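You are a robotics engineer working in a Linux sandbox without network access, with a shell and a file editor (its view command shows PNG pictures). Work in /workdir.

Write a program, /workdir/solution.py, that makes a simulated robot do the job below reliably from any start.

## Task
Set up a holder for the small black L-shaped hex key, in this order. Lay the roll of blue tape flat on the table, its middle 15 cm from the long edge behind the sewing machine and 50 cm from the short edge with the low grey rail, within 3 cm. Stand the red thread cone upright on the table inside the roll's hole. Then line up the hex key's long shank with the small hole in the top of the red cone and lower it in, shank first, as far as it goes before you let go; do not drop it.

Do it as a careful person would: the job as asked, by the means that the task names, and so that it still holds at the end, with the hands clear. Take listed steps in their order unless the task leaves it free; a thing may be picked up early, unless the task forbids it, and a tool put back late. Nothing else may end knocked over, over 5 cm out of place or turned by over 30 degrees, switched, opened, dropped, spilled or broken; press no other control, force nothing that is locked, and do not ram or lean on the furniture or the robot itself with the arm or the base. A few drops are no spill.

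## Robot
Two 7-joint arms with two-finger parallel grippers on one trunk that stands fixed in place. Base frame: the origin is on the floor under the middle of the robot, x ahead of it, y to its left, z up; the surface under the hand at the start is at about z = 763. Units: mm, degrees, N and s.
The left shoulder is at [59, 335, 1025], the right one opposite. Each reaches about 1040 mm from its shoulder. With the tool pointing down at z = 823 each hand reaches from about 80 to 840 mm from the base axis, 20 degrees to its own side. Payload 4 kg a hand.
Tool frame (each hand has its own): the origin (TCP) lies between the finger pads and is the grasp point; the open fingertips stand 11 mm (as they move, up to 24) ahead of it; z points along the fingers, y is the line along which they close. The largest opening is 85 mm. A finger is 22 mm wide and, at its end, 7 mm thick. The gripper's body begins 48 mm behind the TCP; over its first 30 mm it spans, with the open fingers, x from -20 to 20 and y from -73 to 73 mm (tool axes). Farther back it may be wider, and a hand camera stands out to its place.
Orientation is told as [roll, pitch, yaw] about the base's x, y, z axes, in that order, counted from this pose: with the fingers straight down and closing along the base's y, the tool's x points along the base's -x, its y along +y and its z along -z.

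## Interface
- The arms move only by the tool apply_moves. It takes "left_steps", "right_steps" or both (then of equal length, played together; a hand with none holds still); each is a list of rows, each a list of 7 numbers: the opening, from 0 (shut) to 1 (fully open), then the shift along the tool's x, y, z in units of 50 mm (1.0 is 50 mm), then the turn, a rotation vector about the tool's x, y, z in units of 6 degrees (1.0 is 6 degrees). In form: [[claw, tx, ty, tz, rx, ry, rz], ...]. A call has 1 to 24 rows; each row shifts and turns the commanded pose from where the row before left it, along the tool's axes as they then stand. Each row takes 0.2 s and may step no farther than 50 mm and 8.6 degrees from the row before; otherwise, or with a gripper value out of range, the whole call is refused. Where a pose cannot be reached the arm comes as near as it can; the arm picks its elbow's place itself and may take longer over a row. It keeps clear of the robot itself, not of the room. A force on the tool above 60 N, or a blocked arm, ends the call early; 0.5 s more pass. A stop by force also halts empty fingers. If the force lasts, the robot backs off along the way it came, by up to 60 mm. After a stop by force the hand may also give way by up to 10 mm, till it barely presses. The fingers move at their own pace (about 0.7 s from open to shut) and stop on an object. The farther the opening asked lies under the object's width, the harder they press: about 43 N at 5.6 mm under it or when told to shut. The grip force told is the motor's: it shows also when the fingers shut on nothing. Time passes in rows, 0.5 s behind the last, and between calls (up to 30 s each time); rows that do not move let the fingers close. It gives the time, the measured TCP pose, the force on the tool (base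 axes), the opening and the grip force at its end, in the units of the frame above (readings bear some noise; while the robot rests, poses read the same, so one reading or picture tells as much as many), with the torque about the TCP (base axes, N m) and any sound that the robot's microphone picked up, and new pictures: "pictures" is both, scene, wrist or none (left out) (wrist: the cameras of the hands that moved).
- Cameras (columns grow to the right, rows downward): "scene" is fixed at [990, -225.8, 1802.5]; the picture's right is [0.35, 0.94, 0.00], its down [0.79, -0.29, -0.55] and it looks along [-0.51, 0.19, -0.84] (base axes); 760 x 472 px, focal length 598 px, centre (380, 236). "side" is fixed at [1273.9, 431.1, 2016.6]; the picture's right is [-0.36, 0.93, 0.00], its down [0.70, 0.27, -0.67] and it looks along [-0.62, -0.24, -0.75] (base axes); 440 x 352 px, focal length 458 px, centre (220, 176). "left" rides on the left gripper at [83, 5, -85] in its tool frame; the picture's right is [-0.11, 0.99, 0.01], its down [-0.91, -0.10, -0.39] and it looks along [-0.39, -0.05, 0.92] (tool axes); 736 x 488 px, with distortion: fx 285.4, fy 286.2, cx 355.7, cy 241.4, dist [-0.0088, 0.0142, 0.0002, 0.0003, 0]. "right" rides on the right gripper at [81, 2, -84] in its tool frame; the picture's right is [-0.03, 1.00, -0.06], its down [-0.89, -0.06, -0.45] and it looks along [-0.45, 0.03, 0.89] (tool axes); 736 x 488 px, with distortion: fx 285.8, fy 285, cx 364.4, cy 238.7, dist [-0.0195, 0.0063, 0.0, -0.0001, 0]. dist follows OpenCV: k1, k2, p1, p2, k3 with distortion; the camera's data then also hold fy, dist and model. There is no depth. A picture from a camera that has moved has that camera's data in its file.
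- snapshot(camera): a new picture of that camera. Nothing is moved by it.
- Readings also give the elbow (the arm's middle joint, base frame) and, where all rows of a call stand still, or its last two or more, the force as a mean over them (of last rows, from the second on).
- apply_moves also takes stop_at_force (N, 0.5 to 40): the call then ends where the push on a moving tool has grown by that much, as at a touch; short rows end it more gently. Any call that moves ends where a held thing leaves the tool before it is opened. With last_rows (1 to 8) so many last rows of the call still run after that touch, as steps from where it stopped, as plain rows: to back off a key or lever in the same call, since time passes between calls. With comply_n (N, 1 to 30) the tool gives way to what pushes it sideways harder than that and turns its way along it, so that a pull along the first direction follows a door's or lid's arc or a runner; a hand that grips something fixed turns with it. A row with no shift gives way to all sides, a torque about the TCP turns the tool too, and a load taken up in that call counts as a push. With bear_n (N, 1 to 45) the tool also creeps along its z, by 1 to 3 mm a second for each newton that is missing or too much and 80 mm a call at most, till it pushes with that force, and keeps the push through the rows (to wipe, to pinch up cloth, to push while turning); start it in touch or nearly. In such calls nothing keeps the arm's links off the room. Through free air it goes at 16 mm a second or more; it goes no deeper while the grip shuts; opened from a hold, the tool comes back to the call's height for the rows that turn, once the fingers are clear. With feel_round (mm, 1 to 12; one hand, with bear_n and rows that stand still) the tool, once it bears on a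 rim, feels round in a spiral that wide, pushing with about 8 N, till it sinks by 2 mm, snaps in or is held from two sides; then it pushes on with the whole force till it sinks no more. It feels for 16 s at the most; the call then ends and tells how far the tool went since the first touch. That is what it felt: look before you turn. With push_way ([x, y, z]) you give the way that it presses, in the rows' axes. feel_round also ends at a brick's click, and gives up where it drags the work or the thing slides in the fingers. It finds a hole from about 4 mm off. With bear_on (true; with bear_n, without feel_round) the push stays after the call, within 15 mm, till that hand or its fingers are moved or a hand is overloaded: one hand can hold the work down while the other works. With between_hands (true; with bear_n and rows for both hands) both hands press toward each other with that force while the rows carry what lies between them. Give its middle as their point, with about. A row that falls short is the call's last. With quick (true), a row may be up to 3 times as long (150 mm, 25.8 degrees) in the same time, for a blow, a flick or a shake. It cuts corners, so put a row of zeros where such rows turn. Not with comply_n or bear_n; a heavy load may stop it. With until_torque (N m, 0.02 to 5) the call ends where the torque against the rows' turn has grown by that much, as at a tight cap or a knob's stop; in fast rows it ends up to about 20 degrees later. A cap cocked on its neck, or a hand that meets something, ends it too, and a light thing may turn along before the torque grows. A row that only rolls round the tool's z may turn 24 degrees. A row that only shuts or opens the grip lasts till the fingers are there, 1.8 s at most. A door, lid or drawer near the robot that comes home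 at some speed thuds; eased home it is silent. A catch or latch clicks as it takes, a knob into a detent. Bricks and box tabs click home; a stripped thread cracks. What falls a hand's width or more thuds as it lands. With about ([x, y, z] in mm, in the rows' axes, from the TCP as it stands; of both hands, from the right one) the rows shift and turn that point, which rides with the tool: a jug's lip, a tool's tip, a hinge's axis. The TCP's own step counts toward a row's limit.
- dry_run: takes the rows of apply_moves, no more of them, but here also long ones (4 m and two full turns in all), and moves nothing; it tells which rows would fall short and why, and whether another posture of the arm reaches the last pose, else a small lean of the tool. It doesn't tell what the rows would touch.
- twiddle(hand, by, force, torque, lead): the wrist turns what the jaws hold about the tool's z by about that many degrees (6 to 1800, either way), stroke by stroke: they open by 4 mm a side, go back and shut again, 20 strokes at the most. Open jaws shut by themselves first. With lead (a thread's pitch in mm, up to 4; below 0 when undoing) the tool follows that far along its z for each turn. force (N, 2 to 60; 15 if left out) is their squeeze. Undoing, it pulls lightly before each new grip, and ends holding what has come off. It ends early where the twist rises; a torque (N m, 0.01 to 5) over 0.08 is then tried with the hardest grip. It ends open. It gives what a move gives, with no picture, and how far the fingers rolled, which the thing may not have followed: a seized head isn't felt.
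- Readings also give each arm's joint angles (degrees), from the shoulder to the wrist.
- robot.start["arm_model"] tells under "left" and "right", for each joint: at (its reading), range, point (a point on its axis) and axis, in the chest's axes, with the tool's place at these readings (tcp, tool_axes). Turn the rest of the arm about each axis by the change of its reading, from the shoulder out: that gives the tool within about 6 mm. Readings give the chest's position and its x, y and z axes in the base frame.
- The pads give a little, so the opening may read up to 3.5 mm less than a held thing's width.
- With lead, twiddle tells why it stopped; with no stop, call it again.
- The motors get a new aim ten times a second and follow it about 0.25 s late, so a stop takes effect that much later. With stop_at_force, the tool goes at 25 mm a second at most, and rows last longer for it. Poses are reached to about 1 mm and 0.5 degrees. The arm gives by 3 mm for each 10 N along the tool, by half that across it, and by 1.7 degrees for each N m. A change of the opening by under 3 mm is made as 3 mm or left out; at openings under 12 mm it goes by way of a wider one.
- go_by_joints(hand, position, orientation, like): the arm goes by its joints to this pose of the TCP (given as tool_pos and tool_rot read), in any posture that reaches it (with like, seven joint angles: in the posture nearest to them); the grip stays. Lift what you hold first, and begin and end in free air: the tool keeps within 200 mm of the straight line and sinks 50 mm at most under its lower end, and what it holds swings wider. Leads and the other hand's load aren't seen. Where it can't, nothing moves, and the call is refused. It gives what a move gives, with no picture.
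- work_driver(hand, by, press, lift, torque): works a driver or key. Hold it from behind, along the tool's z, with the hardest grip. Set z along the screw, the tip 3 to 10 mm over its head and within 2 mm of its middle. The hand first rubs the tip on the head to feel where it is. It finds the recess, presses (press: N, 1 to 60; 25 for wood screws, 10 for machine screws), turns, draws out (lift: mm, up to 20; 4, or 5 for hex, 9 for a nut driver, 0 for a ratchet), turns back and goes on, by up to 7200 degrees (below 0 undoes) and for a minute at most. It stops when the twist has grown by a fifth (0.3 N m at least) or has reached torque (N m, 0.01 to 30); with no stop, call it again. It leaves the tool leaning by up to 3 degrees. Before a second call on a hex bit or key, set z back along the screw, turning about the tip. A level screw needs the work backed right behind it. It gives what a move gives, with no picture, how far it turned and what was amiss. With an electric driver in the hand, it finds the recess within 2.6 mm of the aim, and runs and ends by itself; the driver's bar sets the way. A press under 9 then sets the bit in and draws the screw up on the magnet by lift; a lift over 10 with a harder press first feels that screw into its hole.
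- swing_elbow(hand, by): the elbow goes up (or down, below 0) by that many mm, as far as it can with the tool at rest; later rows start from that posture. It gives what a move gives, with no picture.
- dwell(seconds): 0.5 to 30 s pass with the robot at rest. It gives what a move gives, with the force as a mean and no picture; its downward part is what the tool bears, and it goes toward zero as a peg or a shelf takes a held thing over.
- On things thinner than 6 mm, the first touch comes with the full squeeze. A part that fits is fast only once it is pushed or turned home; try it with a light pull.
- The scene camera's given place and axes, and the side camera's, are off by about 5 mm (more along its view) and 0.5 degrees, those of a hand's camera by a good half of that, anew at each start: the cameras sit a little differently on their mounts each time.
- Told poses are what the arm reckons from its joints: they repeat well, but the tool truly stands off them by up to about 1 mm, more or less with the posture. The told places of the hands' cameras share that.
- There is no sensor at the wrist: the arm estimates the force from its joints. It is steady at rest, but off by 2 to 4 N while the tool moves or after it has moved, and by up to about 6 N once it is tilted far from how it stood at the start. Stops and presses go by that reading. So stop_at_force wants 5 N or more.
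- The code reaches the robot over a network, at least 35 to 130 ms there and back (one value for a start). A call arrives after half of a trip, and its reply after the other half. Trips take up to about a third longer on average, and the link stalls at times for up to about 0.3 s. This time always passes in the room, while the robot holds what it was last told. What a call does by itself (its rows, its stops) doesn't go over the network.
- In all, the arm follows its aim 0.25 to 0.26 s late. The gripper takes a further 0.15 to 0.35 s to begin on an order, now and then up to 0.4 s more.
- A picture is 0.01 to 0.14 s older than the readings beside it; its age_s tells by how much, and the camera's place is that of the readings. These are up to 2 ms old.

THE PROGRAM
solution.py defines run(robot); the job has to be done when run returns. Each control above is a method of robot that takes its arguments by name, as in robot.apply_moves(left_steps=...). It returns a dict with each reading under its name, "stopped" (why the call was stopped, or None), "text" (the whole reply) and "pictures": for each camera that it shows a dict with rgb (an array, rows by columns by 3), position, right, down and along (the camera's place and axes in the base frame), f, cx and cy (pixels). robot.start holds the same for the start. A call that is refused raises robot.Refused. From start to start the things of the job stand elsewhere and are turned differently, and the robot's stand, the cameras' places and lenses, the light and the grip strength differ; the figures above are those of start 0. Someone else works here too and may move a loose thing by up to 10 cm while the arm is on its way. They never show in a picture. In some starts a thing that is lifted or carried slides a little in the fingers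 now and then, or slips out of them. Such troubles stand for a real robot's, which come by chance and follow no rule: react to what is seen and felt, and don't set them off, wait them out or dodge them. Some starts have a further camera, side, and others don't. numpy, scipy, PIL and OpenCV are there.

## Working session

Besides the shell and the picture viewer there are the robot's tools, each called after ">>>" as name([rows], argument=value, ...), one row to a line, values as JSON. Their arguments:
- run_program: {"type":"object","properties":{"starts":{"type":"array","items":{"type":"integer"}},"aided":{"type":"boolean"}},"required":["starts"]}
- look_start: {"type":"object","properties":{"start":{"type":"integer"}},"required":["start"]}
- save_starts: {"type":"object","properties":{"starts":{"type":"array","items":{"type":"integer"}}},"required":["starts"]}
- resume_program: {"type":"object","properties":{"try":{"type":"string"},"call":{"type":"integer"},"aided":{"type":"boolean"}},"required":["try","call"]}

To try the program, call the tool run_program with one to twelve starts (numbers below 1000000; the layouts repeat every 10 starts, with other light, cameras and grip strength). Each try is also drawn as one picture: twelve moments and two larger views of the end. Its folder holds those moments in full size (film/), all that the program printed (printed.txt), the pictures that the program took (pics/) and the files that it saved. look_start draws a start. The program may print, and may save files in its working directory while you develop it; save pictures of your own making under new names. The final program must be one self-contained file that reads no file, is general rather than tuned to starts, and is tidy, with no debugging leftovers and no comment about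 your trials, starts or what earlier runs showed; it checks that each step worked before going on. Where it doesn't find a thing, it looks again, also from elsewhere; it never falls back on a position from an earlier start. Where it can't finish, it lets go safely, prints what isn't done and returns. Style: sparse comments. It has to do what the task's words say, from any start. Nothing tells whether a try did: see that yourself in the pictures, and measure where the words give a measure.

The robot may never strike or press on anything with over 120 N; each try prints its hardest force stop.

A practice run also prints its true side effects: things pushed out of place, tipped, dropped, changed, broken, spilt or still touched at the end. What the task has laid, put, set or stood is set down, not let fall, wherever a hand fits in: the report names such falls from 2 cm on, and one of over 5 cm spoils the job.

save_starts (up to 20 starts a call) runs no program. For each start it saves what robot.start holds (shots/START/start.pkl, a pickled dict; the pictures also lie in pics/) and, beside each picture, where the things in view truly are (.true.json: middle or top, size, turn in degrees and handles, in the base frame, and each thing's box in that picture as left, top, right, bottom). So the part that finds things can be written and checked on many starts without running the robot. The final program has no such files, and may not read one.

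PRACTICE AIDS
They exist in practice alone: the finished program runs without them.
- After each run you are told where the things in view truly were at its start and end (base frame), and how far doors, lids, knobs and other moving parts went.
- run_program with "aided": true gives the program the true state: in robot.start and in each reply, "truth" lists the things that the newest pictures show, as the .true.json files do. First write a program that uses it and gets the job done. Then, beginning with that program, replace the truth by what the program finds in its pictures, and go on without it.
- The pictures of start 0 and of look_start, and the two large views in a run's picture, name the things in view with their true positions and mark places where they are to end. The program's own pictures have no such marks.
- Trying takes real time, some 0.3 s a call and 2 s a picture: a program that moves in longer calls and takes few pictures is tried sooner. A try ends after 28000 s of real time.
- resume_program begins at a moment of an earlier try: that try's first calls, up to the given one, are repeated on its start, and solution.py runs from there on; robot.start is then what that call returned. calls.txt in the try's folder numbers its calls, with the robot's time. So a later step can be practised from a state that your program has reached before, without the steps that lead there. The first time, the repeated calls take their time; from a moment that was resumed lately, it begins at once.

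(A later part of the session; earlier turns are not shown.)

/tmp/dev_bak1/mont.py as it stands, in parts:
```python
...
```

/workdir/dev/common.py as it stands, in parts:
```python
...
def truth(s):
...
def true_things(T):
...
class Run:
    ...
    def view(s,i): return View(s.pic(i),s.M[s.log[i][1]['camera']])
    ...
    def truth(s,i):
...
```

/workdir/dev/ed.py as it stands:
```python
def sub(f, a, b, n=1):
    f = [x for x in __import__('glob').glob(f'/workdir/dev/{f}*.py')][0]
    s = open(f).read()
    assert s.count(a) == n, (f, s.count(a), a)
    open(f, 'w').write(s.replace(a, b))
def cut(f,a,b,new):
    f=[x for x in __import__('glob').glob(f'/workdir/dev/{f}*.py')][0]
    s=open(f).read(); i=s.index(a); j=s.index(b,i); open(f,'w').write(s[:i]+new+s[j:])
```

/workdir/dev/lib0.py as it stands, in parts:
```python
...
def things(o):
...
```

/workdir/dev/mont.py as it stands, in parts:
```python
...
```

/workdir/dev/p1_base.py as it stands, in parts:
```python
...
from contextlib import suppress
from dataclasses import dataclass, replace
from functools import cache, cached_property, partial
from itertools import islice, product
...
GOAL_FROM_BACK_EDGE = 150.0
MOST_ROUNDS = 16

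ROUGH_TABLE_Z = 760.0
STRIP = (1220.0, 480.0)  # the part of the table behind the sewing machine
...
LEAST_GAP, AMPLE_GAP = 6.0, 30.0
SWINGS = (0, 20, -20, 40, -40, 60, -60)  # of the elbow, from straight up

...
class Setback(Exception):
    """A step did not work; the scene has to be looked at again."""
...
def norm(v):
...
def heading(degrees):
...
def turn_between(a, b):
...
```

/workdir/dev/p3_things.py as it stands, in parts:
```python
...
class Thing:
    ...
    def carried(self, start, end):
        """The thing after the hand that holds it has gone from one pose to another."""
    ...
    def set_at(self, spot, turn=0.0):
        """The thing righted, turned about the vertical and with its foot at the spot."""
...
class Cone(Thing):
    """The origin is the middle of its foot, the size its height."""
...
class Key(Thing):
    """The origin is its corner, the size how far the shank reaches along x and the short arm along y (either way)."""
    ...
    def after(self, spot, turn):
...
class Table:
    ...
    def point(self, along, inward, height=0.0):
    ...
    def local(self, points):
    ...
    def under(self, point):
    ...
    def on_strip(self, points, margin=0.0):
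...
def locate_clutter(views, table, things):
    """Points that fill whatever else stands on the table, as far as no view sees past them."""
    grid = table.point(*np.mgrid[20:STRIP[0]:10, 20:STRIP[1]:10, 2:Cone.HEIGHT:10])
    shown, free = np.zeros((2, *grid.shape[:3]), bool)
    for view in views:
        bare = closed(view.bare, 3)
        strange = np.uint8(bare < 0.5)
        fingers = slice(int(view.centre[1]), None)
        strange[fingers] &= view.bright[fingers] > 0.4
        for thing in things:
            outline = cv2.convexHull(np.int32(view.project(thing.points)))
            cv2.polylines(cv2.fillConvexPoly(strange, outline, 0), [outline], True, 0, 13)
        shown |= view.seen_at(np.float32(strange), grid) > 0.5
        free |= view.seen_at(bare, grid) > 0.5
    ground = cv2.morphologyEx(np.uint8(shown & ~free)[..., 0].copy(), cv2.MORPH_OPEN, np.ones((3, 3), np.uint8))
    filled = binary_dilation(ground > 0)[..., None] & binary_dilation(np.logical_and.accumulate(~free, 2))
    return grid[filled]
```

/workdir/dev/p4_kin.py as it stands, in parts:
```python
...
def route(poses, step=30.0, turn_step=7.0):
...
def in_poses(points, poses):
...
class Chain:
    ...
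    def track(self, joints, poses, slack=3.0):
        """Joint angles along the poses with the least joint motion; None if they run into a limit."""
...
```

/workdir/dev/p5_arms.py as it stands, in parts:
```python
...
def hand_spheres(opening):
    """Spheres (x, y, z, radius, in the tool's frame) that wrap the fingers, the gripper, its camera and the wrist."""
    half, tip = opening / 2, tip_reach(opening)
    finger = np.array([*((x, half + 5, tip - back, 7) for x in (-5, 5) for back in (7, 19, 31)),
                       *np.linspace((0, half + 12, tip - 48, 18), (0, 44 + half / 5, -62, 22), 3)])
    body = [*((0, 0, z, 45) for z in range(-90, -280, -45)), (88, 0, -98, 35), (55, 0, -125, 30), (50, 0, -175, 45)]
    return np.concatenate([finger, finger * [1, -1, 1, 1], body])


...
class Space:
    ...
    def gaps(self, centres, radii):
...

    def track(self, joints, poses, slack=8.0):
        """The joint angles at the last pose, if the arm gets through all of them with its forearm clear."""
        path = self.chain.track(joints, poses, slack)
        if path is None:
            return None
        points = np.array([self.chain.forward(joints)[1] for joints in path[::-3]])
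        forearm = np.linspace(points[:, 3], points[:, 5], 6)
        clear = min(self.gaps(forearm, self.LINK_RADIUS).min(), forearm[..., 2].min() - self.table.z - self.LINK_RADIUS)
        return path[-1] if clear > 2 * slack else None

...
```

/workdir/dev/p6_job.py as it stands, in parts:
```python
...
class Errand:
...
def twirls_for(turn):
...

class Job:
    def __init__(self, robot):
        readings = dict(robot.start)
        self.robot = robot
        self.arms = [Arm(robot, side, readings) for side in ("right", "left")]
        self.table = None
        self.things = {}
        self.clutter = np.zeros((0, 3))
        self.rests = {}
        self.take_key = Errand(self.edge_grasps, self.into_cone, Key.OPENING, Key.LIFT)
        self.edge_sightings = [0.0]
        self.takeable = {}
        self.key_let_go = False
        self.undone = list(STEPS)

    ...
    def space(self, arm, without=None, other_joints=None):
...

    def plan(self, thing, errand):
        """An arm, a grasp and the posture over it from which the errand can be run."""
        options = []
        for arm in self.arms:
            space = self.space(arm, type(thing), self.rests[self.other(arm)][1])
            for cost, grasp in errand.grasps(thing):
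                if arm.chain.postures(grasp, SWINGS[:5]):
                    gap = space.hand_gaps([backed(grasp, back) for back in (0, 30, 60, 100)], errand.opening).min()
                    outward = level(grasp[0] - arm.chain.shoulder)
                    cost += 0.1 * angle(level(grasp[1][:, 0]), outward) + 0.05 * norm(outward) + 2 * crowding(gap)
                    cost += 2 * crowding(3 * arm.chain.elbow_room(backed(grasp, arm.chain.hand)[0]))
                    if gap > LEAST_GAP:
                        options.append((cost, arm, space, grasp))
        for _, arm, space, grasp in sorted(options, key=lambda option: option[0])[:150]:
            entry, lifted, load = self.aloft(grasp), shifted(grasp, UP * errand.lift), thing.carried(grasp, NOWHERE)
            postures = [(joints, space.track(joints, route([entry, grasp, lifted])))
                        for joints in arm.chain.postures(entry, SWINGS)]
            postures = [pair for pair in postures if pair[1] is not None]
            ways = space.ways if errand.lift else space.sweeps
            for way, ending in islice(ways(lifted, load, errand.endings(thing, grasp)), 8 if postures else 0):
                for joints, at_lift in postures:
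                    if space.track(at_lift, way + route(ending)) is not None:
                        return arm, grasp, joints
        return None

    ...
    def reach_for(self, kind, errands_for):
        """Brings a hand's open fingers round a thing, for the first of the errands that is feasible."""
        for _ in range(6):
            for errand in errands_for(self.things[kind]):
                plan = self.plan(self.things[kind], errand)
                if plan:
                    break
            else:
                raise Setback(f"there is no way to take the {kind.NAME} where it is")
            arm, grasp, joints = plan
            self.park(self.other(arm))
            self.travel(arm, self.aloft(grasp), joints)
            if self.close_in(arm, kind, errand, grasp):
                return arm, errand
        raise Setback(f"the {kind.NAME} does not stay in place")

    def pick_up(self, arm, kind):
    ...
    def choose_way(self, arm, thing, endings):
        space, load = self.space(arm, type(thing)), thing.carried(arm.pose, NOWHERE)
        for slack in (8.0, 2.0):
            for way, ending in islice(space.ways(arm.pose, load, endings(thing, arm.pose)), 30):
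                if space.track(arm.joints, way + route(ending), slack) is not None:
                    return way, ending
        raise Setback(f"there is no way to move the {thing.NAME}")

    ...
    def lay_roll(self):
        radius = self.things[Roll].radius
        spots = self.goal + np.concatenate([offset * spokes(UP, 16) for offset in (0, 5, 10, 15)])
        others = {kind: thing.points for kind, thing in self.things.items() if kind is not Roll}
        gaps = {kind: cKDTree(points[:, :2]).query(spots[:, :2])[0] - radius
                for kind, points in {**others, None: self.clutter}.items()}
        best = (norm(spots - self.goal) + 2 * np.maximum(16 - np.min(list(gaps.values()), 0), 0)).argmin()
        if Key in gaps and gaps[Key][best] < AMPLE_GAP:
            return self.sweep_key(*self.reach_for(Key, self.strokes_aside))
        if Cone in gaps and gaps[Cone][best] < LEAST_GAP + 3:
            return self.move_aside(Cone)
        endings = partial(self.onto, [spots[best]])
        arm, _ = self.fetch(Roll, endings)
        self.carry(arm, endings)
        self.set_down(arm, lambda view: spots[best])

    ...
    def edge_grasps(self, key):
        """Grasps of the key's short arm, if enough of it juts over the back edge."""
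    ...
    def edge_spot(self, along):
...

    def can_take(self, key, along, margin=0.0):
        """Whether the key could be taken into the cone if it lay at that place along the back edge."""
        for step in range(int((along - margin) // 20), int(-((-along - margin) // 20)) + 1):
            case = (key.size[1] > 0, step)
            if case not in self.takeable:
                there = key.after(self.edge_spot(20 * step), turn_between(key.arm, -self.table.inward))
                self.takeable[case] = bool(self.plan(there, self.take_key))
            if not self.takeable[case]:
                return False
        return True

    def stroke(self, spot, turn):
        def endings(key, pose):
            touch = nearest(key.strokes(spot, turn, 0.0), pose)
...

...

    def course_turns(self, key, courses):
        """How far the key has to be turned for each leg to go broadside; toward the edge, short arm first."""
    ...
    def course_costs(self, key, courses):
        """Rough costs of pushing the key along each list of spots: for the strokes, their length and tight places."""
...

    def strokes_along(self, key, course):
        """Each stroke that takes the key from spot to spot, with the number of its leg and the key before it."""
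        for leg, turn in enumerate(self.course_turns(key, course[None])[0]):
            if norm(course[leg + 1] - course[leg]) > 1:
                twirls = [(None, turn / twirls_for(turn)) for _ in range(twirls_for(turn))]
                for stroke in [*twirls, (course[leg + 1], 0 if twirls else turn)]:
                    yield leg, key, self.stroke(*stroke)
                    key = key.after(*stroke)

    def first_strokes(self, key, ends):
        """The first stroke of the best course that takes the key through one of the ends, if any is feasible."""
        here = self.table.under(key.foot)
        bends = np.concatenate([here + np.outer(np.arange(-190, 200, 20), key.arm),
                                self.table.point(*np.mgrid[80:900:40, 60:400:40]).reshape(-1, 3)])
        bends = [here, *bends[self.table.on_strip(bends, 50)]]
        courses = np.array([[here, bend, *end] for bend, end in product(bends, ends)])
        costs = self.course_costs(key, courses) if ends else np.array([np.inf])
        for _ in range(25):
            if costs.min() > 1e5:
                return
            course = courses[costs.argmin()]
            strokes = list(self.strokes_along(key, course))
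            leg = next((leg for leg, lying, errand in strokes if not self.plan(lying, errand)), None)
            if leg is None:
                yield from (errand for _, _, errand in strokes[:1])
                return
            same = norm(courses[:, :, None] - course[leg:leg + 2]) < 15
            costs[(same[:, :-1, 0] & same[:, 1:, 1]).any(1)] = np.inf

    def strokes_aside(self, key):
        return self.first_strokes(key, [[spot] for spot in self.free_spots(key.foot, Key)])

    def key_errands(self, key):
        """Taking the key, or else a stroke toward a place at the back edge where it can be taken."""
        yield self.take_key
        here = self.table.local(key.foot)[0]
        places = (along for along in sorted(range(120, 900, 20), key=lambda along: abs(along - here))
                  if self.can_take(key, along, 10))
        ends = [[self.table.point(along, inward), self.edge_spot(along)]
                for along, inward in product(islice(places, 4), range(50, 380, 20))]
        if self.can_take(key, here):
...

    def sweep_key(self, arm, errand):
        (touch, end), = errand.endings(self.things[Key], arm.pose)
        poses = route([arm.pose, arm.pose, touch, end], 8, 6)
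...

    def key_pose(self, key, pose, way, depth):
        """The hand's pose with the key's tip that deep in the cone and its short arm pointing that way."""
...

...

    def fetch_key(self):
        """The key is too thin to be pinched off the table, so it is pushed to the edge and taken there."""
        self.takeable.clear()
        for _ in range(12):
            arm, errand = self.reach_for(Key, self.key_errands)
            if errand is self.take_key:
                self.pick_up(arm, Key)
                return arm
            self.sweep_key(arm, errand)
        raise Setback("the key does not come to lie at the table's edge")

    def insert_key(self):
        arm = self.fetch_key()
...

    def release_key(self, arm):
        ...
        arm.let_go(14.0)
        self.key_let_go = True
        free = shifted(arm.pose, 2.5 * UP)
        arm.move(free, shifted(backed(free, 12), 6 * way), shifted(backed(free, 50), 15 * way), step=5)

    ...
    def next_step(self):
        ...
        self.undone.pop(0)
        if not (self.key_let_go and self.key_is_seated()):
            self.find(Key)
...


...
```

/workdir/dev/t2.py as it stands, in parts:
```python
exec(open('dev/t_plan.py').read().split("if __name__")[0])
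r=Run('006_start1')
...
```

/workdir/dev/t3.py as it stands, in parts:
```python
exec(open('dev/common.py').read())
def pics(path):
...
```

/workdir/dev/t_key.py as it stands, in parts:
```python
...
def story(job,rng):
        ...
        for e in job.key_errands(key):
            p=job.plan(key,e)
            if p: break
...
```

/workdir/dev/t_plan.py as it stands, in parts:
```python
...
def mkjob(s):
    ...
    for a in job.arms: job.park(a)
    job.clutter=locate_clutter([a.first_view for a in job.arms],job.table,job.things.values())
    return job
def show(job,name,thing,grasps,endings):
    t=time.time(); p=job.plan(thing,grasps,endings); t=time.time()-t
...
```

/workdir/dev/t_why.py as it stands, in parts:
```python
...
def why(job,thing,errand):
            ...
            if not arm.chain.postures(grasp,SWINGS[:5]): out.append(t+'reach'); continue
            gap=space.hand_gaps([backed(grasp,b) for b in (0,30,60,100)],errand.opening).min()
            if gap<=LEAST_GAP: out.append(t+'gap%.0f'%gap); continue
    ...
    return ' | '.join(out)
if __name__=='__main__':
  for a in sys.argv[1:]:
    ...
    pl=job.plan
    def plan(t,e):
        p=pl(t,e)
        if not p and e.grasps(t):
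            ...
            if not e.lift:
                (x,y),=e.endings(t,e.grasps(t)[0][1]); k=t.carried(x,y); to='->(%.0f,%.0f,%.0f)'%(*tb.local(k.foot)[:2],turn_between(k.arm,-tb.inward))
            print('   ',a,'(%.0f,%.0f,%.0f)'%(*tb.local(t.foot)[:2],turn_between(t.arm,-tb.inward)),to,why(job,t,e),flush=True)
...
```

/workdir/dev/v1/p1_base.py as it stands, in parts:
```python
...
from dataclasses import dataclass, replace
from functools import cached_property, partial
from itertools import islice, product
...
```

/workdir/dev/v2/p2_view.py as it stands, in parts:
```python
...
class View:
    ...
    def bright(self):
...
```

View /tmp/m.png

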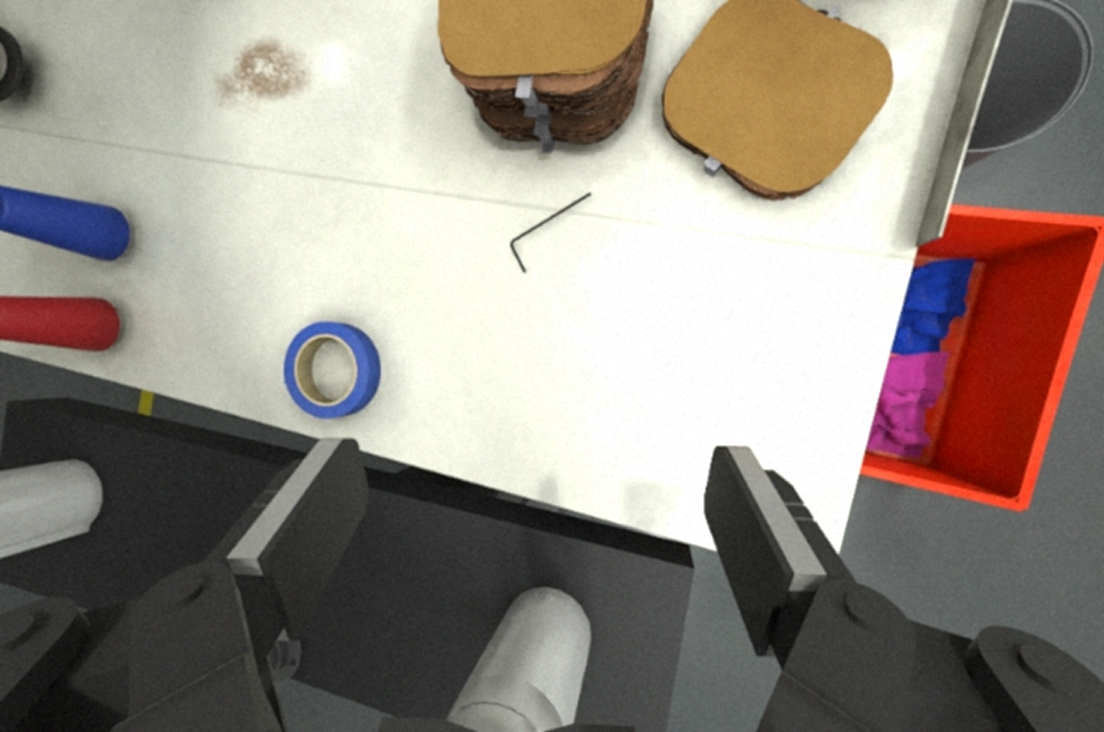

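```bash
cd /workdir && python - <<'EOF'
exec(open('dev/common.py').read())
tb,th=true_things(truth(4)); r=Run('021_start4')
c=tb.local(locate_clutter([r.view(i) for i,_ in r.snaps[2:4]],tb,th.values()))
np.save('dev/clutter.npy',c)
b=c[(c[:,0]>800)&(c[:,0]<950)&(c[:,1]<260)]; print(b.min(0),b.max(0))
exec(open('dev/ed.py').read())
sub('t_plan',"job.clutter=locate_clutter([a.first_view for a in job.arms],job.table,job.things.values())","job.clutter=job.table.point(*np.load('dev/clutter.npy').T)")
sub('p6','def plan(self, thing, errand):','def plan(self, thing, errand, slack=AMPLE_SLACK):')
sub('p6','space.track(joints, route([entry, grasp, lifted])))','space.track(joints, route([entry, grasp, lifted]), slack))')
sub('p6','space.track(at_lift, way + route(ending)) is not None','space.track(at_lift, way + route(ending), slack) is not None')
sub('p6','''                plan = self.plan(self.things[kind], errand)
''','''                plan = self.plan(self.things[kind], errand) or self.plan(self.things[kind], errand, 5.0)
''')
sub('p6','for slack in (8.0, 2.0):','for slack in (AMPLE_SLACK, 5.0, 2.0):')
sub('p5','def track(self, joints, poses, slack=8.0):','def track(self, joints, poses, slack=AMPLE_SLACK):')
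sub('p1','SWINGS =','AMPLE_SLACK = 8.0  # to the joints\' limits\nSWINGS =')
sub('t_key',"p=job.plan(key,e)","p=job.plan(key,e) or job.plan(key,e,5.0)")
sub('t_why',"def plan(t,e):\n        p=pl(t,e)","def plan(t,e,*sl):\n        p=pl(t,e,*sl)")
sub('p5','''    body = [*((0, 0, z, 45) for z in range(-90, -280, -45)), (88, 0, -98, 35), (55, 0, -125, 30), (50, 0, -175, 45)]
    return np.concatenate([finger, finger * [1, -1, 1, 1], body])''','''    body = [(0, 0, -66, 27), *((0, 0, z, 45) for z in range(-102, -280, -42))]
    camera = [(88, 0, -98, 35), (55, 0, -125, 30), (50, 0, -175, 45)]
    return np.concatenate([finger, finger * [1, -1, 1, 1], body, camera])''')
EOF
(OMP_NUM_THREADS=1 timeout 560 python dev/t_key.py 6 0 1 2 3 4 > /tmp/a.txt & OMP_NUM_THREADS=1 timeout 560 python dev/t_key.py 6 5 6 7 8 9 > /tmp/b.txt; wait; cat /tmp/a.txt /tmp/b.txt)
```

```text
[830. 150.   2.] [870. 200. 112.]
0 (456,271,-152) NONE 6s
0 (456,271,28) NONE 11s
0 (452,284,-151) NONE 2s
0 (642,315,-153) l (641,320,-75) l (639,321,0) l (640,16,0) r TAKE 9s
0 (172,263,155) NONE 12s
0 (669,268,155) l (668,266,78) l (669,266,-1) l (668,18,-1) r TAKE 2s
1 (266,41,-79) r (265,40,-0) r (268,16,-1) l TAKE 2s
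1 (266,41,101) r (265,39,50) r (266,39,-1) r (264,18,1) r TAKE 3s
1 (363,73,-44) r (365,73,-0) l (366,16,-2) l TAKE 2s
1 (658,282,86) NONE 1s
1 (261,82,112) r (263,81,58) r (264,78,-1) r (262,18,2) l TAKE 1s
1 (136,253,-26) r (78,137,-25) r (78,136,57) r (180,69,56) r (181,70,-1) r (180,16,2) r TAKE 5s
2 (379,97,-167) l (380,97,-83) r (386,95,-2) r (387,16,-0) r TAKE 6s
2 (379,97,13) r (379,89,7) r (378,19,-1) l TAKE 14s
2 (327,91,-177) r (327,92,-93) r (359,88,-96) r (363,86,-46) r (361,86,-2) r (359,17,-0) r TAKE 15s
2 (400,236,-117) l (360,251,-113) r (360,253,-55) r (363,254,-2) r (358,16,-2) l TAKE 5s
2 (200,89,111) r (200,94,82) r (358,73,85) r (355,73,-2) r (355,18,-1) r TAKE 6s
2 (107,130,-10) r (107,133,-92) r (318,132,-90) r (319,133,0) r (319,18,1) l TAKE 14s
3 (270,80,121) r (265,77,60) r (266,78,0) r (271,18,1) r TAKE 3s
3 (270,80,-59) r (278,80,1) r (278,18,2) r TAKE 3s
3 (655,126,68) l (652,126,-0) l (648,17,1) l TAKE 6s
3 (617,233,-49) NONE 3s
3 (549,36,46) NONE 8s
3 (317,57,-117) r (318,55,-59) r (319,59,-2) r (317,20,-0) r TAKE 3s
4 (323,278,-40) NONE 4s
4 (323,278,140) NONE 21s
4 (647,207,149) l (644,206,74) r (646,205,2) l (645,17,-2) r TAKE 10s
4 (350,305,-34) NONE 1s
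4 (203,241,92) r (205,242,38) r (316,90,37) l (318,89,3) l (319,17,2) l TAKE 10s
4 (385,265,-6) NONE 3s
5 (185,62,-86) r (222,68,-76) r (221,67,-0) r (222,19,-1) l TAKE 12s
5 (185,62,94) r (300,74,96) r (300,71,48) r (296,71,2) r (294,18,1) l TAKE 7s
5 (494,334,169) r (493,333,144) l (317,102,144) r (316,103,72) r (319,105,-0) r (322,16,-1) r TAKE 15s
5 (237,139,-14) r (237,139,46) r (299,70,41) r (296,69,2) r (296,19,-2) l TAKE 2s
5 (239,288,-149) r (241,289,-179) r (240,72,-180) r (240,72,-91) r (241,72,-0) r (241,19,-1) l TAKE 6s
5 (646,377,13) l (648,378,1) l (645,17,2) l TAKE 4s
6 (353,235,-147) r (356,234,131) r (289,176,129) r (289,174,41) r (399,49,43) l (401,48,1) r (398,16,-3) r TAKE 30s
6 (353,235,33) r (353,233,1) l (351,17,-0) l TAKE 13s
6 (355,233,48) r (354,233,12) r (401,49,15) l (401,50,-1) r (401,19,-3) r TAKE 10s
6 (580,343,-169) r (616,228,-162) l (640,168,-159) l (641,166,-79) l (638,168,1) l (639,18,-0) r TAKE 11s
6 (604,249,158) l (602,245,90) r (607,248,34) l (640,192,30) r (641,192,1) l (640,19,0) r TAKE 8s
6 (580,378,-88) l (758,381,-88) l (699,373,-79) l (701,374,-0) l (703,16,2) r TAKE 8s
7 (302,127,-112) r (302,127,-56) r (304,128,1) r (304,16,1) r TAKE 9s
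7 (302,127,68) r (302,126,53) r (379,71,55) l (381,73,1) r (376,19,3) r TAKE 17s
7 (193,242,52) r (300,130,47) r (301,130,-0) r (305,18,1) r TAKE 7s
7 (591,252,149) l (593,256,-131) l (705,160,-132) l (704,162,-67) l (703,162,0) l (705,16,1) r TAKE 14s
7 (470,265,14) NONE 9s
7 (355,110,103) r (358,110,34) r (379,68,32) r (378,68,-2) r (379,18,1) r TAKE 3s
8 (318,97,149) r (318,102,82) r (357,92,75) r (360,90,-1) r (357,17,0) r TAKE 23s
8 (318,97,-31) NONE 28s
8 (207,94,36) r (207,92,79) r (360,72,81) r (359,74,-1) r (360,18,0) r TAKE 3s
8 (328,244,-14) NONE 6s
8 (291,59,-31) r (291,63,-77) r (359,67,-83) r (363,69,-0) r (363,16,-1) r TAKE 3s
8 (361,123,-13) r (346,56,-11) r (346,51,-94) r (459,44,-90) l (459,45,-2) r (458,15,1) r TAKE 3s
9 (188,89,-63) r (261,128,-58) r (259,127,1) r (258,17,1) l TAKE 10s
9 (188,89,117) r (185,87,79) r (443,49,81) l (444,50,-2) r (443,15,1) r TAKE 26s
9 (554,376,122) l (554,376,54) l (722,221,49) l (658,270,55) l (660,272,-1) l (660,17,-0) r TAKE 14s
9 (231,159,73) r (230,159,64) r (439,50,60) l (436,51,0) r (438,18,1) r TAKE 3s
9 (518,30,38) NONE 4s
9 (132,70,-29) r (133,74,-92) r (439,50,-92) r (439,49,-1) r (436,17,-1) r TAKE 3s
```

```bash
cd /workdir && python - <<'EOF'
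import numpy as np
from scipy.cluster.hierarchy import fclusterdata
c=np.load('dev/clutter.npy'); c=c[c[:,2]<5]; lab=fclusterdata(c,25,'distance')
print([(c[lab==k].min(0)[:2],c[lab==k].max(0)[:2]) for k in set(lab)])
EOF
(OMP_NUM_THREADS=1 python dev/t_why.py 4 > /tmp/a.txt & OMP_NUM_THREADS=1 python dev/t_why.py 0 > /tmp/b.txt; wait; cat /tmp/a.txt /tmp/b.txt | cut -c1-170 | awk 'NR%3==0 || /NONE|TAKE/')
```

```text
[(array([260., 340.]), array([440., 470.])), (array([ 50., 320.]), array([230., 470.])), (array([830., 150.]), array([870., 200.])), (array([1000.,  300.]), array([1120.,  410.]))]
    4 (323,278,-40) ->(240,140,-31) r:gap3 | r:gap-28 | l:reach | l:reach
    4 (323,278,-40) ->(239,178,-40) r:gap3 | r:gap-28 | l:reach | l:reach
    4 (323,278,-40) ->(323,278,9) r:gap1 | r:gap1 | l:reach | l:reach
    4 (323,278,-40) ->(226,163,-40) r:gap3 | r:gap-28 | l:reach | l:reach
    4 (323,278,-40) ->(213,148,-40) r:gap3 | r:gap-28 | l:reach | l:reach
    4 (323,278,-40) ->(200,140,-42) r:gap3 | r:gap-28 | l:reach | l:reach
    4 (323,278,-40) ->(252,194,-40) r:gap3 | r:gap-28 | l:reach | l:reach
    4 (323,278,-40) ->(323,278,-9) r:gap1 | r:gap1 | l:reach | l:reach
(323,278,-40) NONE 4s
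    0 (456,271,-152) ->(456,271,121) r:P13/13/13 W0 kin0 ok0 | r:P13/13/13 W0 kin0 ok0 | l:P12/11/11 W0 kin0 ok0 | l:P12/11/11 W0 kin0 ok0
    0 (456,271,-152) ->(456,271,120) r:P13/13/13 W0 kin0 ok0 | r:P13/13/13 W0 kin0 ok0 | l:P12/11/11 W0 kin0 ok0 | l:P12/11/11 W0 kin0 ok0
    0 (456,271,-152) ->(456,271,134) r:P13/13/13 W0 kin0 ok0 | r:P13/13/13 W0 kin0 ok0 | l:P12/11/11 W0 kin0 ok0 | l:P12/11/11 W0 kin0 ok0
    0 (456,271,-152) ->(456,271,125) r:P13/13/13 W0 kin0 ok0 | r:P13/13/13 W0 kin0 ok0 | l:P12/11/11 W0 kin0 ok0 | l:P12/11/11 W0 kin0 ok0
    0 (456,271,-152) ->(456,271,-77) r:P13/12/12 W0 kin0 ok0 | r:P12/11/11 W0 kin0 ok0 | l:P13/13/13 W0 kin0 ok0 | l:P13/13/13 W0 kin0 ok0
    0 (456,271,-152) ->(456,271,-80) r:P13/12/12 W0 kin0 ok0 | r:P12/11/11 W0 kin0 ok0 | l:P13/13/13 W0 kin0 ok0 | l:P13/13/13 W0 kin0 ok0
    0 (456,271,-152) ->(456,271,-67) r:P13/12/12 W0 kin0 ok0 | r:P12/11/11 W0 kin0 ok0 | l:P13/13/13 W0 kin0 ok0 | l:P13/13/13 W0 kin0 ok0
    0 (456,271,-152) ->(456,271,-81) r:P13/12/12 W0 kin0 ok0 | r:P12/11/11 W0 kin0 ok0 | l:P13/13/13 W0 kin0 ok0 | l:P13/13/13 W0 kin0 ok0
    0 (456,271,-152) ->(456,271,-88) r:P13/12/12 W0 kin0 ok0 | r:P12/11/11 W0 kin0 ok0 | l:P13/13/13 W0 kin0 ok0 | l:P13/13/13 W0 kin0 ok0
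(456,271,-152) NONE 10s
```

```bash
cd /workdir && cat > /tmp/e.py <<'EOF'
exec(open('dev/ed.py').read())
sub('p5',"body = [(0, 0, -66, 27), *((0, 0, z, 45) for z in range(-102, -280, -42))]","body = [(0, 0, -66, 27), (0, 0, -96, 39), (0, 0, -122, 40), *((0, 0, z, 46) for z in range(-160, -290, -40))]")
sub('p1',"from dataclasses import","from copy import copy\nfrom dataclasses import")
sub('p1',"import cache, cached_property","import cached_property")
sub('p6',"        self.take_key = Errand(self.edge_grasps, self.into_cone, Key.OPENING, Key.LIFT)\n","")
sub('p6',"        self.key_let_go = False\n","        self.key_taken = False\n")
sub('p6',"        self.key_let_go = True\n","")
sub('p6',"self.key_let_go and","self.key_taken and")
cut('p6','    def can_take(','    def stroke(','''    def take_key(self):
        return Errand(self.edge_grasps, self.into_cone, Key.OPENING, Key.LIFT)

    def with_holder(self):
        """The job as it will stand once the roll and the cone are in their place."""
        job = copy(self)
        if len(self.undone) > 1:
            job.things = {Roll: self.things[Roll].set_at(self.goal), Cone: Cone(self.goal, np.eye(3), [Cone.HEIGHT])}
        return job

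    def can_take(self, key, along, margin=0.0):
        """Whether the key could be taken into the cone if it lay at that place along the back edge."""
        for case in edge_cases(key, along, margin):
            if case not in self.takeable:
                job = self.with_holder()
                there = key.after(self.edge_spot(case[0]), turn_between(key.arm, -self.table.inward))
                self.takeable[case] = bool(job.plan(there, job.take_key()))
            if not self.takeable[case]:
                return False
        return True

''')
sub('p6','''class Job:
''','''def edge_cases(key, along, margin):
    """The places, 20 mm apart, around one along the back edge, each with the side that the key lies on."""
    first, last = np.floor((along - margin) / 20), np.ceil((along + margin) / 20)
    return [(20 * step, key.size[1] > 0) for step in range(int(first), int(last) + 1)]


class Job:
''')
cut('p6','    def strokes_along(','    def sweep_key(','''    def strokes_along(self, key, course):
        """Each stroke that takes the key from spot to spot: the number of its leg, the key before it, spot and turn."""
        for leg, turn in enumerate(self.course_turns(key, course[None])[0]):
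            if norm(course[leg + 1] - course[leg]) > 1:
                twirls = [(None, turn / twirls_for(turn)) for _ in range(twirls_for(turn))]
                for stroke in [*twirls, (course[leg + 1], 0 if twirls else turn)]:
                    yield leg, key, *stroke
                    key = key.after(*stroke)

    def courses(self, key):
        """Lists of four spots, from where the key lies to a place at the back edge where it can be taken."""
        here, start = self.table.under(key.foot), self.table.local(key.foot)[0]
        places = (along for along in sorted(range(120, 900, 20), key=lambda along: abs(along - start))
                  if self.can_take(key, along, 10))
        ends = [[self.table.point(along, inward), self.edge_spot(along)]
                for along, inward in product(islice(places, 5), range(50, 380, 20))]
        if self.can_take(key, start):
            ends.append([here, self.edge_spot(start)])
        bends = np.concatenate([here + np.outer(np.arange(-190, 200, 20), key.arm),
                                self.table.point(*np.mgrid[80:900:40, 60:400:40]).reshape(-1, 3)])
        bends = [here, *bends[self.table.on_strip(bends, 45)]]
        return np.array([[here, bend, *end] for bend, end in product(bends, ends)]).reshape(-1, 4, 3)

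    def next_stroke(self, key):
        """The first stroke of the best course whose strokes are all feasible, as a list; empty if there is none."""
        courses = self.courses(key)
        turns, lengths = self.course_turns(key, courses), norm(np.diff(courses, axis=1))
        costs = self.course_costs(key, courses)
        for _ in range(40):
            if costs.min(initial=np.inf) > 1e5:
                break
            best = costs.argmin()
            strokes = list(self.strokes_along(key, courses[best]))
            for leg, lying, spot, turn in strokes:
                if not self.plan(lying, self.stroke(spot, turn), 1.0 if lying is not key else TIGHT):
                    alike = (norm(courses[:, :-1] - courses[best, leg]) < 15) & (abs(turns - turns[best, leg]) < 6)
                    alike &= lengths > (1 if spot is None else 0.85 * lengths[best, leg])
                    costs[alike.any(1)] = np.inf
                    break
            else:
                return [self.stroke(spot, turn) for _, _, spot, turn in strokes[:1]]
        return []

    def key_errands(self, key):
        """Taking the key, or else a stroke toward a place where it can be taken."""
        yield self.take_key()
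        if self.edge_grasps(key):
            self.takeable.update(dict.fromkeys(edge_cases(key, self.table.local(key.foot)[0], 0), False))
        yield from self.next_stroke(key)

''')
cut('p6','    def fetch_key(','    def insert_key(','''    def fetch_key(self):
        self.takeable.clear()
        for _ in range(MOST_STROKES):
            arm, errand = self.reach_for(Key, self.key_errands)
            if errand.lift:
                self.key_taken = True
                self.pick_up(arm, Key)
                return arm
            self.sweep_key(arm, errand)
        raise Setback("the key does not come to lie at the table's edge")

''')
sub('p6','''    def key_pose(''','''    def key_is_ready(self):
        key = self.things[Key]
        return self.edge_grasps(key) and self.can_take(key, self.table.local(key.foot)[0])

    def ready_key(self):
        """The key is too thin to be pinched off the table; it is pushed to the edge before the holder hems it in."""
        for _ in range(MOST_STROKES):
            if self.key_is_ready():
                return
            self.sweep_key(*self.reach_for(Key, self.next_stroke))

    def key_pose(''')
sub('p6','''        if Key in gaps and gaps[Key][best] < AMPLE_GAP:
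            return self.sweep_key(*self.reach_for(Key, self.strokes_aside))
''','''        if Key in gaps and not self.key_is_ready() and (self.early_tries > 0 or gaps[Key][best] < LEAST_GAP):
            self.early_tries -= 1
            return self.ready_key()
''')
sub('p6',"        self.key_taken = False\n","        self.early_tries = 2\n        self.key_taken = False\n")
sub('p1',"MOST_ROUNDS = 16\n","MOST_ROUNDS, MOST_STROKES = 18, 12\n")
# margins as a share
sub('p1',"AMPLE_SLACK = 8.0  # to the joints' limits\n","SLACK = 8.0  # to the joints' limits\nTIGHT = 0.5  # the share of these margins that is kept where there is no other way\n")
sub('p5','slack=AMPLE_SLACK','slack=SLACK')
sub('p6','errand, slack=AMPLE_SLACK):','errand, share=1.0):')
sub('p6','lifted]), slack))','lifted]), share * SLACK))')
sub('p6','space.track(at_lift, way + route(ending), slack)','space.track(at_lift, way + route(ending), share * SLACK)')
sub('p6','if gap > LEAST_GAP:','if gap > share * LEAST_GAP:')
sub('p6','errand, 5.0)','errand, TIGHT)')
sub('p6','(AMPLE_SLACK, 5.0, 2.0)','(SLACK, TIGHT * SLACK, 1.0)')
sub('p3','''        strange[fingers] &= view.bright[fingers] > 0.4
''','''        strange[fingers] &= ((view.bright > 0.4) | (np.ptp(view.rgb, axis=2) > 0.13))[fingers]
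''')
EOF
python /tmp/e.py; cat > dev/t_key.py <<'EOF'
src=open('dev/t_plan.py').read(); exec(src[:src.index('def show')])
import os
LATE=os.environ.get('LATE')
def prep(s):
    job=mkjob(s); th=job.things
    if LATE: finish(job)
    return job
def finish(job):
    th=job.things; th[Roll]=th[Roll].set_at(job.goal); th[Cone]=th[Cone].set_at(job.goal); job.undone=job.undone[-1:]
def story(job,rng):
    tb=job.table; out=[]; t=time.time(); job=copy(job); job.things=dict(job.things)
    for _ in range(12):
        key=job.things[Key]; out.append('(%.0f,%.0f,%.0f)'%(*tb.local(key.foot)[:2],turn_between(key.arm,-tb.inward)))
        if len(job.undone)>1 and job.key_is_ready(): finish(job); out.append('READY')
        for e in (job.key_errands if len(job.undone)==1 else job.next_stroke)(key):
            p=job.plan(key,e)
            if not p and (p:=job.plan(key,e,TIGHT)): out.append('tight')
            if p: break
        else: out.append('NONE'); break
        arm,g,q=p; out.append(arm.side[0]+('' if e.lift or e.opening>40 else 'DRAG'))
        if e.lift: out.append('TAKE'); break
        (a,b),=e.endings(key,g); k=key.carried(a,b)
        job.things[Key]=k.set_at(k.foot+k.shank*rng.normal()*2.5+k.arm*rng.normal()*1.3,rng.normal()*1.5)
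    return ' '.join(out)+' %.0fs'%(time.time()-t)
if __name__=='__main__':
  N=int(sys.argv[1])
  for s in map(int,sys.argv[2:]):
    job=prep(s); tb=job.table; k0=job.things[Key]; rng=np.random.default_rng(s)
    for n in range(N):
        k=replace(k0,size=k0.size*[1,-1 if n==1 else 1])
        while n>1:
            k=k0.set_at(k0.foot+heading(rng.uniform(0,360))*rng.uniform(40,100),rng.uniform(-60,60))
            if tb.local(k.points)[:,1].min()>0 and cKDTree(np.concatenate([job.clutter,job.things[Roll].points,job.things[Cone].points])).query(k.points)[0].min()>8: break
        job.things[Key]=k
        print(s,story(job,rng),flush=True)
EOF
sed -i "s/hand_gaps(\[backed(grasp,b)/hand_gaps([backed(grasp,b)/" dev/t_why.py
(OMP_NUM_THREADS=1 timeout 560 python dev/t_key.py 6 0 1 2 3 4 > /tmp/a.txt 2>&1 & OMP_NUM_THREADS=1 timeout 560 python dev/t_key.py 6 5 6 7 8 9 > /tmp/b.txt 2>&1; wait; cat /tmp/a.txt /tmp/b.txt)
```

```text
0 (456,271,-152) l (457,271,-77) r (456,272,-1) r (453,16,1) READY r TAKE 5s
0 (456,271,28) r (453,271,-0) r (448,18,2) READY r TAKE 11s
0 (535,319,-157) r (533,320,-75) r (530,321,-9) l (498,90,-6) r (500,18,-0) READY r TAKE 8s
0 (400,242,-108) r (399,243,-55) r (401,243,-1) r (397,19,-2) READY r TAKE 3s
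0 (427,218,-139) r (426,216,-72) l (421,215,-1) r (424,18,-1) READY r TAKE 2s
0 (501,249,-146) r (501,251,-72) l (503,253,-3) r (504,17,0) READY r TAKE 2s
1 (266,41,-79) r (265,40,-0) r (268,16,-1) READY l TAKE 2s
1 (266,41,101) r (265,39,50) r (266,39,-1) r (264,18,1) READY r TAKE 3s
1 (309,112,-84) r (310,112,-0) r (305,19,1) READY l TAKE 1s
1 (175,50,-90) r (175,51,0) r (175,17,1) READY r TAKE 1s
1 (238,117,-113) r (238,115,-56) r (236,116,-1) r (236,19,0) READY l TAKE 1s
1 (324,94,-105) r (325,92,-52) r (325,91,2) r (324,16,0) READY l TAKE 1s
2 (379,97,-167) r (380,97,-83) r (386,95,-2) r (387,16,-0) READY r TAKE 10s
2 (379,97,13) r (378,95,0) r (377,19,-1) READY l TAKE 14s
2 (305,32,171) l (360,209,162) r (360,208,80) r (363,207,-3) r (367,20,2) r (365,17,-2) READY r TAKE 14s
2 (316,144,-156) r (359,71,-148) r (359,70,-77) r (361,71,1) r (359,18,-2) READY r TAKE 2s
2 (405,130,169) l (405,134,83) r (405,133,-4) r (405,18,1) READY r TAKE 2s
2 (425,120,-179) r (425,115,-91) l (427,117,4) r (424,17,-2) READY r TAKE 3s
3 (270,80,121) r (265,77,60) r (266,78,0) r (271,18,1) READY r TAKE 3s
3 (270,80,-59) r (278,80,1) r (278,18,2) READY r TAKE 4s
3 (253,134,103) r (251,133,52) r (247,132,1) r (247,17,-3) READY r TAKE 2s
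3 (228,85,96) r (230,87,47) r (228,86,-1) r (235,16,1) READY r TAKE 2s
3 (199,116,99) r (199,118,49) r (199,116,-1) r (198,16,0) READY r TAKE 2s
3 (216,60,76) r (217,61,-0) r (223,17,-1) READY r TAKE 1s
4 (323,278,-40) NONE 3s
4 (323,278,140) NONE 20s
4 (276,296,-85) NONE 4s
4 (292,189,-37) r (292,188,18) r (314,91,15) l (315,92,1) l (316,17,0) READY l TAKE 9s
4 (320,208,-40) r (322,207,3) r (321,90,1) l (318,17,-2) READY l TAKE 3s
4 (323,197,-37) r (323,196,-3) r (322,91,-0) l (323,18,0) READY l TAKE 2s
5 (185,62,-86) r (222,68,-76) r (221,67,-0) r (222,19,-1) READY l TAKE 13s
5 (185,62,94) r (300,74,96) r (300,71,48) r (296,71,2) r (294,18,1) READY l TAKE 6s
5 (130,136,-28) r (132,139,54) r (219,71,53) r (222,73,-0) r (225,16,-1) READY l TAKE 4s
5 (244,66,-122) r (244,66,-58) r (245,67,-1) r (248,17,2) READY r TAKE 3s
5 (270,66,-107) r (267,67,-53) r (268,65,1) r (267,18,-1) READY r TAKE 3s
5 (245,83,-122) r (246,83,-62) r (249,85,2) r (247,18,1) READY r TAKE 3s
6 (353,235,-147) r (401,133,-152) r (400,133,-78) r (399,131,-0) r (397,17,2) READY r TAKE 13s
6 (353,235,33) r (351,234,1) l (354,16,-3) READY l (356,64,-1) l (356,62,72) l (397,47,74) l (395,45,-1) r (395,17,-1) tight l TAKE 19s
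6 (326,141,-120) r (400,89,-125) r (401,90,-66) r (402,90,-1) r (398,18,-1) READY r TAKE 8s
6 (346,284,-117) NONE 1s
6 (316,261,-120) r (401,211,-122) r (400,213,-62) r (396,215,-1) r (401,17,-0) READY r TAKE 4s
6 (330,146,-163) r (330,145,-85) r (401,151,-85) r (402,150,2) r (403,16,1) READY r TAKE 4s
7 (302,127,-112) r (302,127,-56) r (304,128,1) r (304,16,1) READY r TAKE 12s
7 (302,127,68) r (380,88,64) r (380,90,0) r (382,19,1) READY r TAKE 15s
7 (234,55,-78) r (302,70,-77) r (301,70,4) r (303,18,-0) READY r TAKE 5s
7 (304,72,-53) r (306,73,-2) r (308,18,-1) READY r TAKE 1s
7 (348,160,-158) r (349,160,-79) l (346,162,-1) r (345,18,-3) READY r TAKE 2s
7 (277,91,-99) r (300,91,-94) r (300,91,-2) r (302,17,1) READY r TAKE 2s
8 (318,97,149) r (318,102,82) r (357,92,75) r (360,90,-1) r (357,17,0) READY r TAKE 22s
8 (318,97,-31) r (316,95,-92) r (460,88,-94) l (458,89,-1) r (459,20,-1) READY r TAKE 20s
8 (326,148,162) r (323,147,92) r (357,152,95) r (353,153,-2) r (349,19,4) l (352,16,1) READY r TAKE 3s
8 (317,144,164) r (318,144,76) r (361,132,73) r (360,134,2) r (355,17,-1) READY r TAKE 3s
8 (273,47,-167) NONE 2s
8 (362,94,164) r (365,94,83) r (366,95,-1) r (365,16,1) READY r TAKE 2s
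9 (188,89,-63) r (261,128,-58) r (259,127,1) r (258,17,1) READY l TAKE 9s
9 (188,89,117) r (185,87,84) r (443,70,85) r (444,71,-2) r (443,15,1) READY r TAKE 26s
9 (89,104,-121) r (90,103,-96) r (259,88,-93) r (257,89,3) r (259,19,-1) READY l TAKE 3s
9 (254,161,-19) r (255,161,-2) r (255,18,1) READY l TAKE 1s
9 (128,90,-26) r (130,87,-90) r (260,92,-87) r (262,92,-1) r (265,18,1) READY l TAKE 3s
9 (116,99,-77) r (259,116,-85) r (262,116,-0) r (260,17,-1) READY l TAKE 2s
```

```bash
cd /workdir && OMP_NUM_THREADS=1 python dev/t_why.py 4 | cut -c1-170 | awk 'NR%2==0 || /NONE|TAKE/'; cat > /tmp/t.py <<'EOF'
src=open('dev/t_key.py').read(); exec(src[:src.index("if __name__")])
job=prep(4); tb=job.table; key=job.things[Key]; sp=job.space(job.arms[0],Key)
S=hand_spheres(55)
for st in [(key.foot+100*key.arm,0),(None,-40),(None,50)]:
  for _,g in key.strokes(*st):
    gp=sp.gaps(in_poses(S[:,:3],[g]),S[:,3])[0]; k=np.argsort(gp)[:3]; print(st[1],[(S[i].round(),gp[i].round()) for i in k])
EOF
python /tmp/t.py
```

```text
    4 (323,278,-40) ->(323,278,-0) r:gap1 | r:gap1 | l:reach | l:reach
    4 (323,278,-40) ->(300,250,-39) r:gap3 | r:gap-28 | l:reach | l:reach
    4 (323,278,-40) ->(323,278,-6) r:gap1 | r:gap1 | l:reach | l:reach
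    4 (323,278,-40) ->(303,255,-40) r:gap3 | r:gap-28 | l:reach | l:reach
    4 (323,278,-40) ->(323,278,16) r:gap1 | r:gap1 | l:reach | l:reach
    4 (323,278,-40) ->(323,278,23) r:gap1 | r:gap1 | l:reach | l:reach
    4 (323,278,-57) ->(280,250,-57) r:gap-3 | r:gap-8 | l:reach | l:reach
    4 (323,278,-40) ->(316,270,-40) r:gap3 | r:gap-28 | l:reach | l:reach
    4 (323,278,-71) ->(300,270,-71) r:gap-5 | r:gap-5 | l:gap-5 | l:gap-5
    4 (323,278,-40) ->(323,278,-127) r:gap-27 | r:P12/12/12 W0 kin0 ok0 | l:reach | l:reach
    4 (323,278,-40) ->(323,278,-110) r:gap-27 | r:P12/12/12 W0 kin0 ok0 | l:reach | l:reach
    4 (323,278,-40) ->(323,278,-96) r:gap-27 | r:P12/12/12 W0 kin0 ok0 | l:reach | l:reach
    4 (323,278,-86) ->(80,260,-86) r:gap-8 | r:gap-8 | l:gap-8 | l:gap-8
    4 (323,278,-40) ->(323,278,49) r:gap1 | r:gap1 | l:reach | l:reach
    4 (323,278,-40) ->(323,278,-28) r:gap1 | r:gap1 | l:reach | l:reach
(323,278,-40) NONE 3s
0 [(array([  0., -50., -62.,  22.]), np.float64(3.0)), (array([  0., -44., -45.,  20.]), np.float64(7.0)), (array([  0.,   0., -96.,  39.]), np.float64(8.0))]
0 [(array([ 88.,   0., -98.,  35.]), np.float64(-28.0)), (array([  55.,    0., -125.,   30.]), np.float64(3.0)), (array([  0.,  50., -62.,  22.]), np.float64(3.0))]
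-40 [(array([  0., -50., -62.,  22.]), np.float64(1.0)), (array([  0., -44., -45.,  20.]), np.float64(5.0)), (array([  0., -40., -29.,  18.]), np.float64(11.0))]
-40 [(array([  0.,  50., -62.,  22.]), np.float64(1.0)), (array([  0.,  44., -45.,  20.]), np.float64(5.0)), (array([  0.,  40., -29.,  18.]), np.float64(11.0))]
50 [(array([ 88.,   0., -98.,  35.]), np.float64(-27.0)), (array([  55.,    0., -125.,   30.]), np.float64(8.0)), (array([  0.,   0., -96.,  39.]), np.float64(29.0))]
50 [(array([  0.,   0., -96.,  39.]), np.float64(29.0)), (array([  0.,  50., -62.,  22.]), np.float64(32.0)), (array([   0.,    0., -122.,   40.]), np.float64(34.0))]
```

```bash
cd /workdir && cat > /tmp/e.py <<'EOF'
exec(open('dev/ed.py').read())
sub('p3',"20:STRIP[0]:10, 20:STRIP[1]:10,","20:STRIP[0]:5, 20:STRIP[1]:5,")
sub('p3',"[..., 0].copy(), cv2.MORPH_OPEN, np.ones((3, 3), np.uint8))","[..., 0].copy(), cv2.MORPH_OPEN, np.ones((5, 5), np.uint8))")
sub('p1',"SLACK = 8.0  # to the joints' limits\nTIGHT = 0.5  # the share of these margins that is kept where there is no other way\n","SLACK = 8.0  # to the joints' limits\nTIGHT = {\"slack\": 4.0, \"least_gap\": 0.0}  # the margins where there is no other way\n")
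sub('p6','errand, share=1.0):','errand, slack=SLACK, least_gap=LEAST_GAP):')
sub('p6','lifted]), share * SLACK))','lifted]), slack))')
sub('p6','route(ending), share * SLACK)','route(ending), slack)')
sub('p6','if gap > share * LEAST_GAP:','if gap > least_gap:')
sub('p6','errand, TIGHT)','errand, **TIGHT)')
sub('p6','(SLACK, TIGHT * SLACK, 1.0)','(SLACK, TIGHT["slack"], 1.0)')
sub('p6','1.0 if lying is not key else TIGHT)','**(TIGHT if lying is key else {}))')
sub('t_key','e,TIGHT)','e,**TIGHT)')
sub('t_why',"def plan(t,e,*sl):\n        p=pl(t,e,*sl)","def plan(t,e,**sl):\n        p=pl(t,e,**sl)")
EOF
python /tmp/e.py; python - <<'EOF'
exec(open('dev/common.py').read())
tb,th=true_things(truth(4)); r=Run('021_start4'); t=time.time()
c=tb.local(locate_clutter([r.view(i) for i,_ in r.snaps[2:4]],tb,th.values())); print(time.time()-t,len(c))
np.save('dev/clutter.npy',c)
from scipy.cluster.hierarchy import fclusterdata
print([int(c[(abs(c[:,2]-82)<1)&(abs(c[:,0]-u)<1)][:,1].min(initial=999)) for u in range(220,460,20)])
c=c[c[:,2]<5]; lab=fclusterdata(c,12,'distance')
print([(c[lab==k].min(0)[:2],c[lab==k].max(0)[:2]) for k in set(lab)])
EOF
(OMP_NUM_THREADS=1 timeout 560 python dev/t_key.py 6 4 > /tmp/a.txt 2>&1 & LATE=1 OMP_NUM_THREADS=1 timeout 560 python dev/t_key.py 1 0 2 4 6 > /tmp/b.txt 2>&1; wait; cat /tmp/a.txt /tmp/b.txt)
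```

```text
0.23297858238220215 23883
[364, 999, 384, 360, 349, 349, 349, 344, 344, 359, 379, 429]
[(array([ 50., 325.]), array([230., 475.])), (array([260., 345.]), array([440., 475.])), (array([830., 155.]), array([865., 195.])), (array([1005.,  305.]), array([1120.,  405.]))]
4 (323,278,-40) tight r (324,278,-3) tight r (318,72,-1) l (320,17,2) READY l TAKE 5s
4 (323,278,140) NONE 32s
4 (292,189,-37) r (292,188,18) r (314,91,15) l (315,92,1) l (316,17,0) READY l TAKE 13s
4 (320,208,-40) r (322,207,3) r (321,90,1) l (318,17,-2) READY l TAKE 3s
4 (323,197,-37) r (323,196,-3) r (322,91,-0) l (323,18,0) READY l TAKE 3s
4 (280,277,-90) NONE 4s
0 (456,271,-152) NONE 7s
2 (379,97,-167) l (380,97,-83) r (386,95,-2) r (387,16,-0) r TAKE 11s
4 (323,278,-40) tight r (324,278,-3) tight r (318,72,-1) l (320,17,2) l TAKE 5s
6 (353,235,-147) NONE 20s
```

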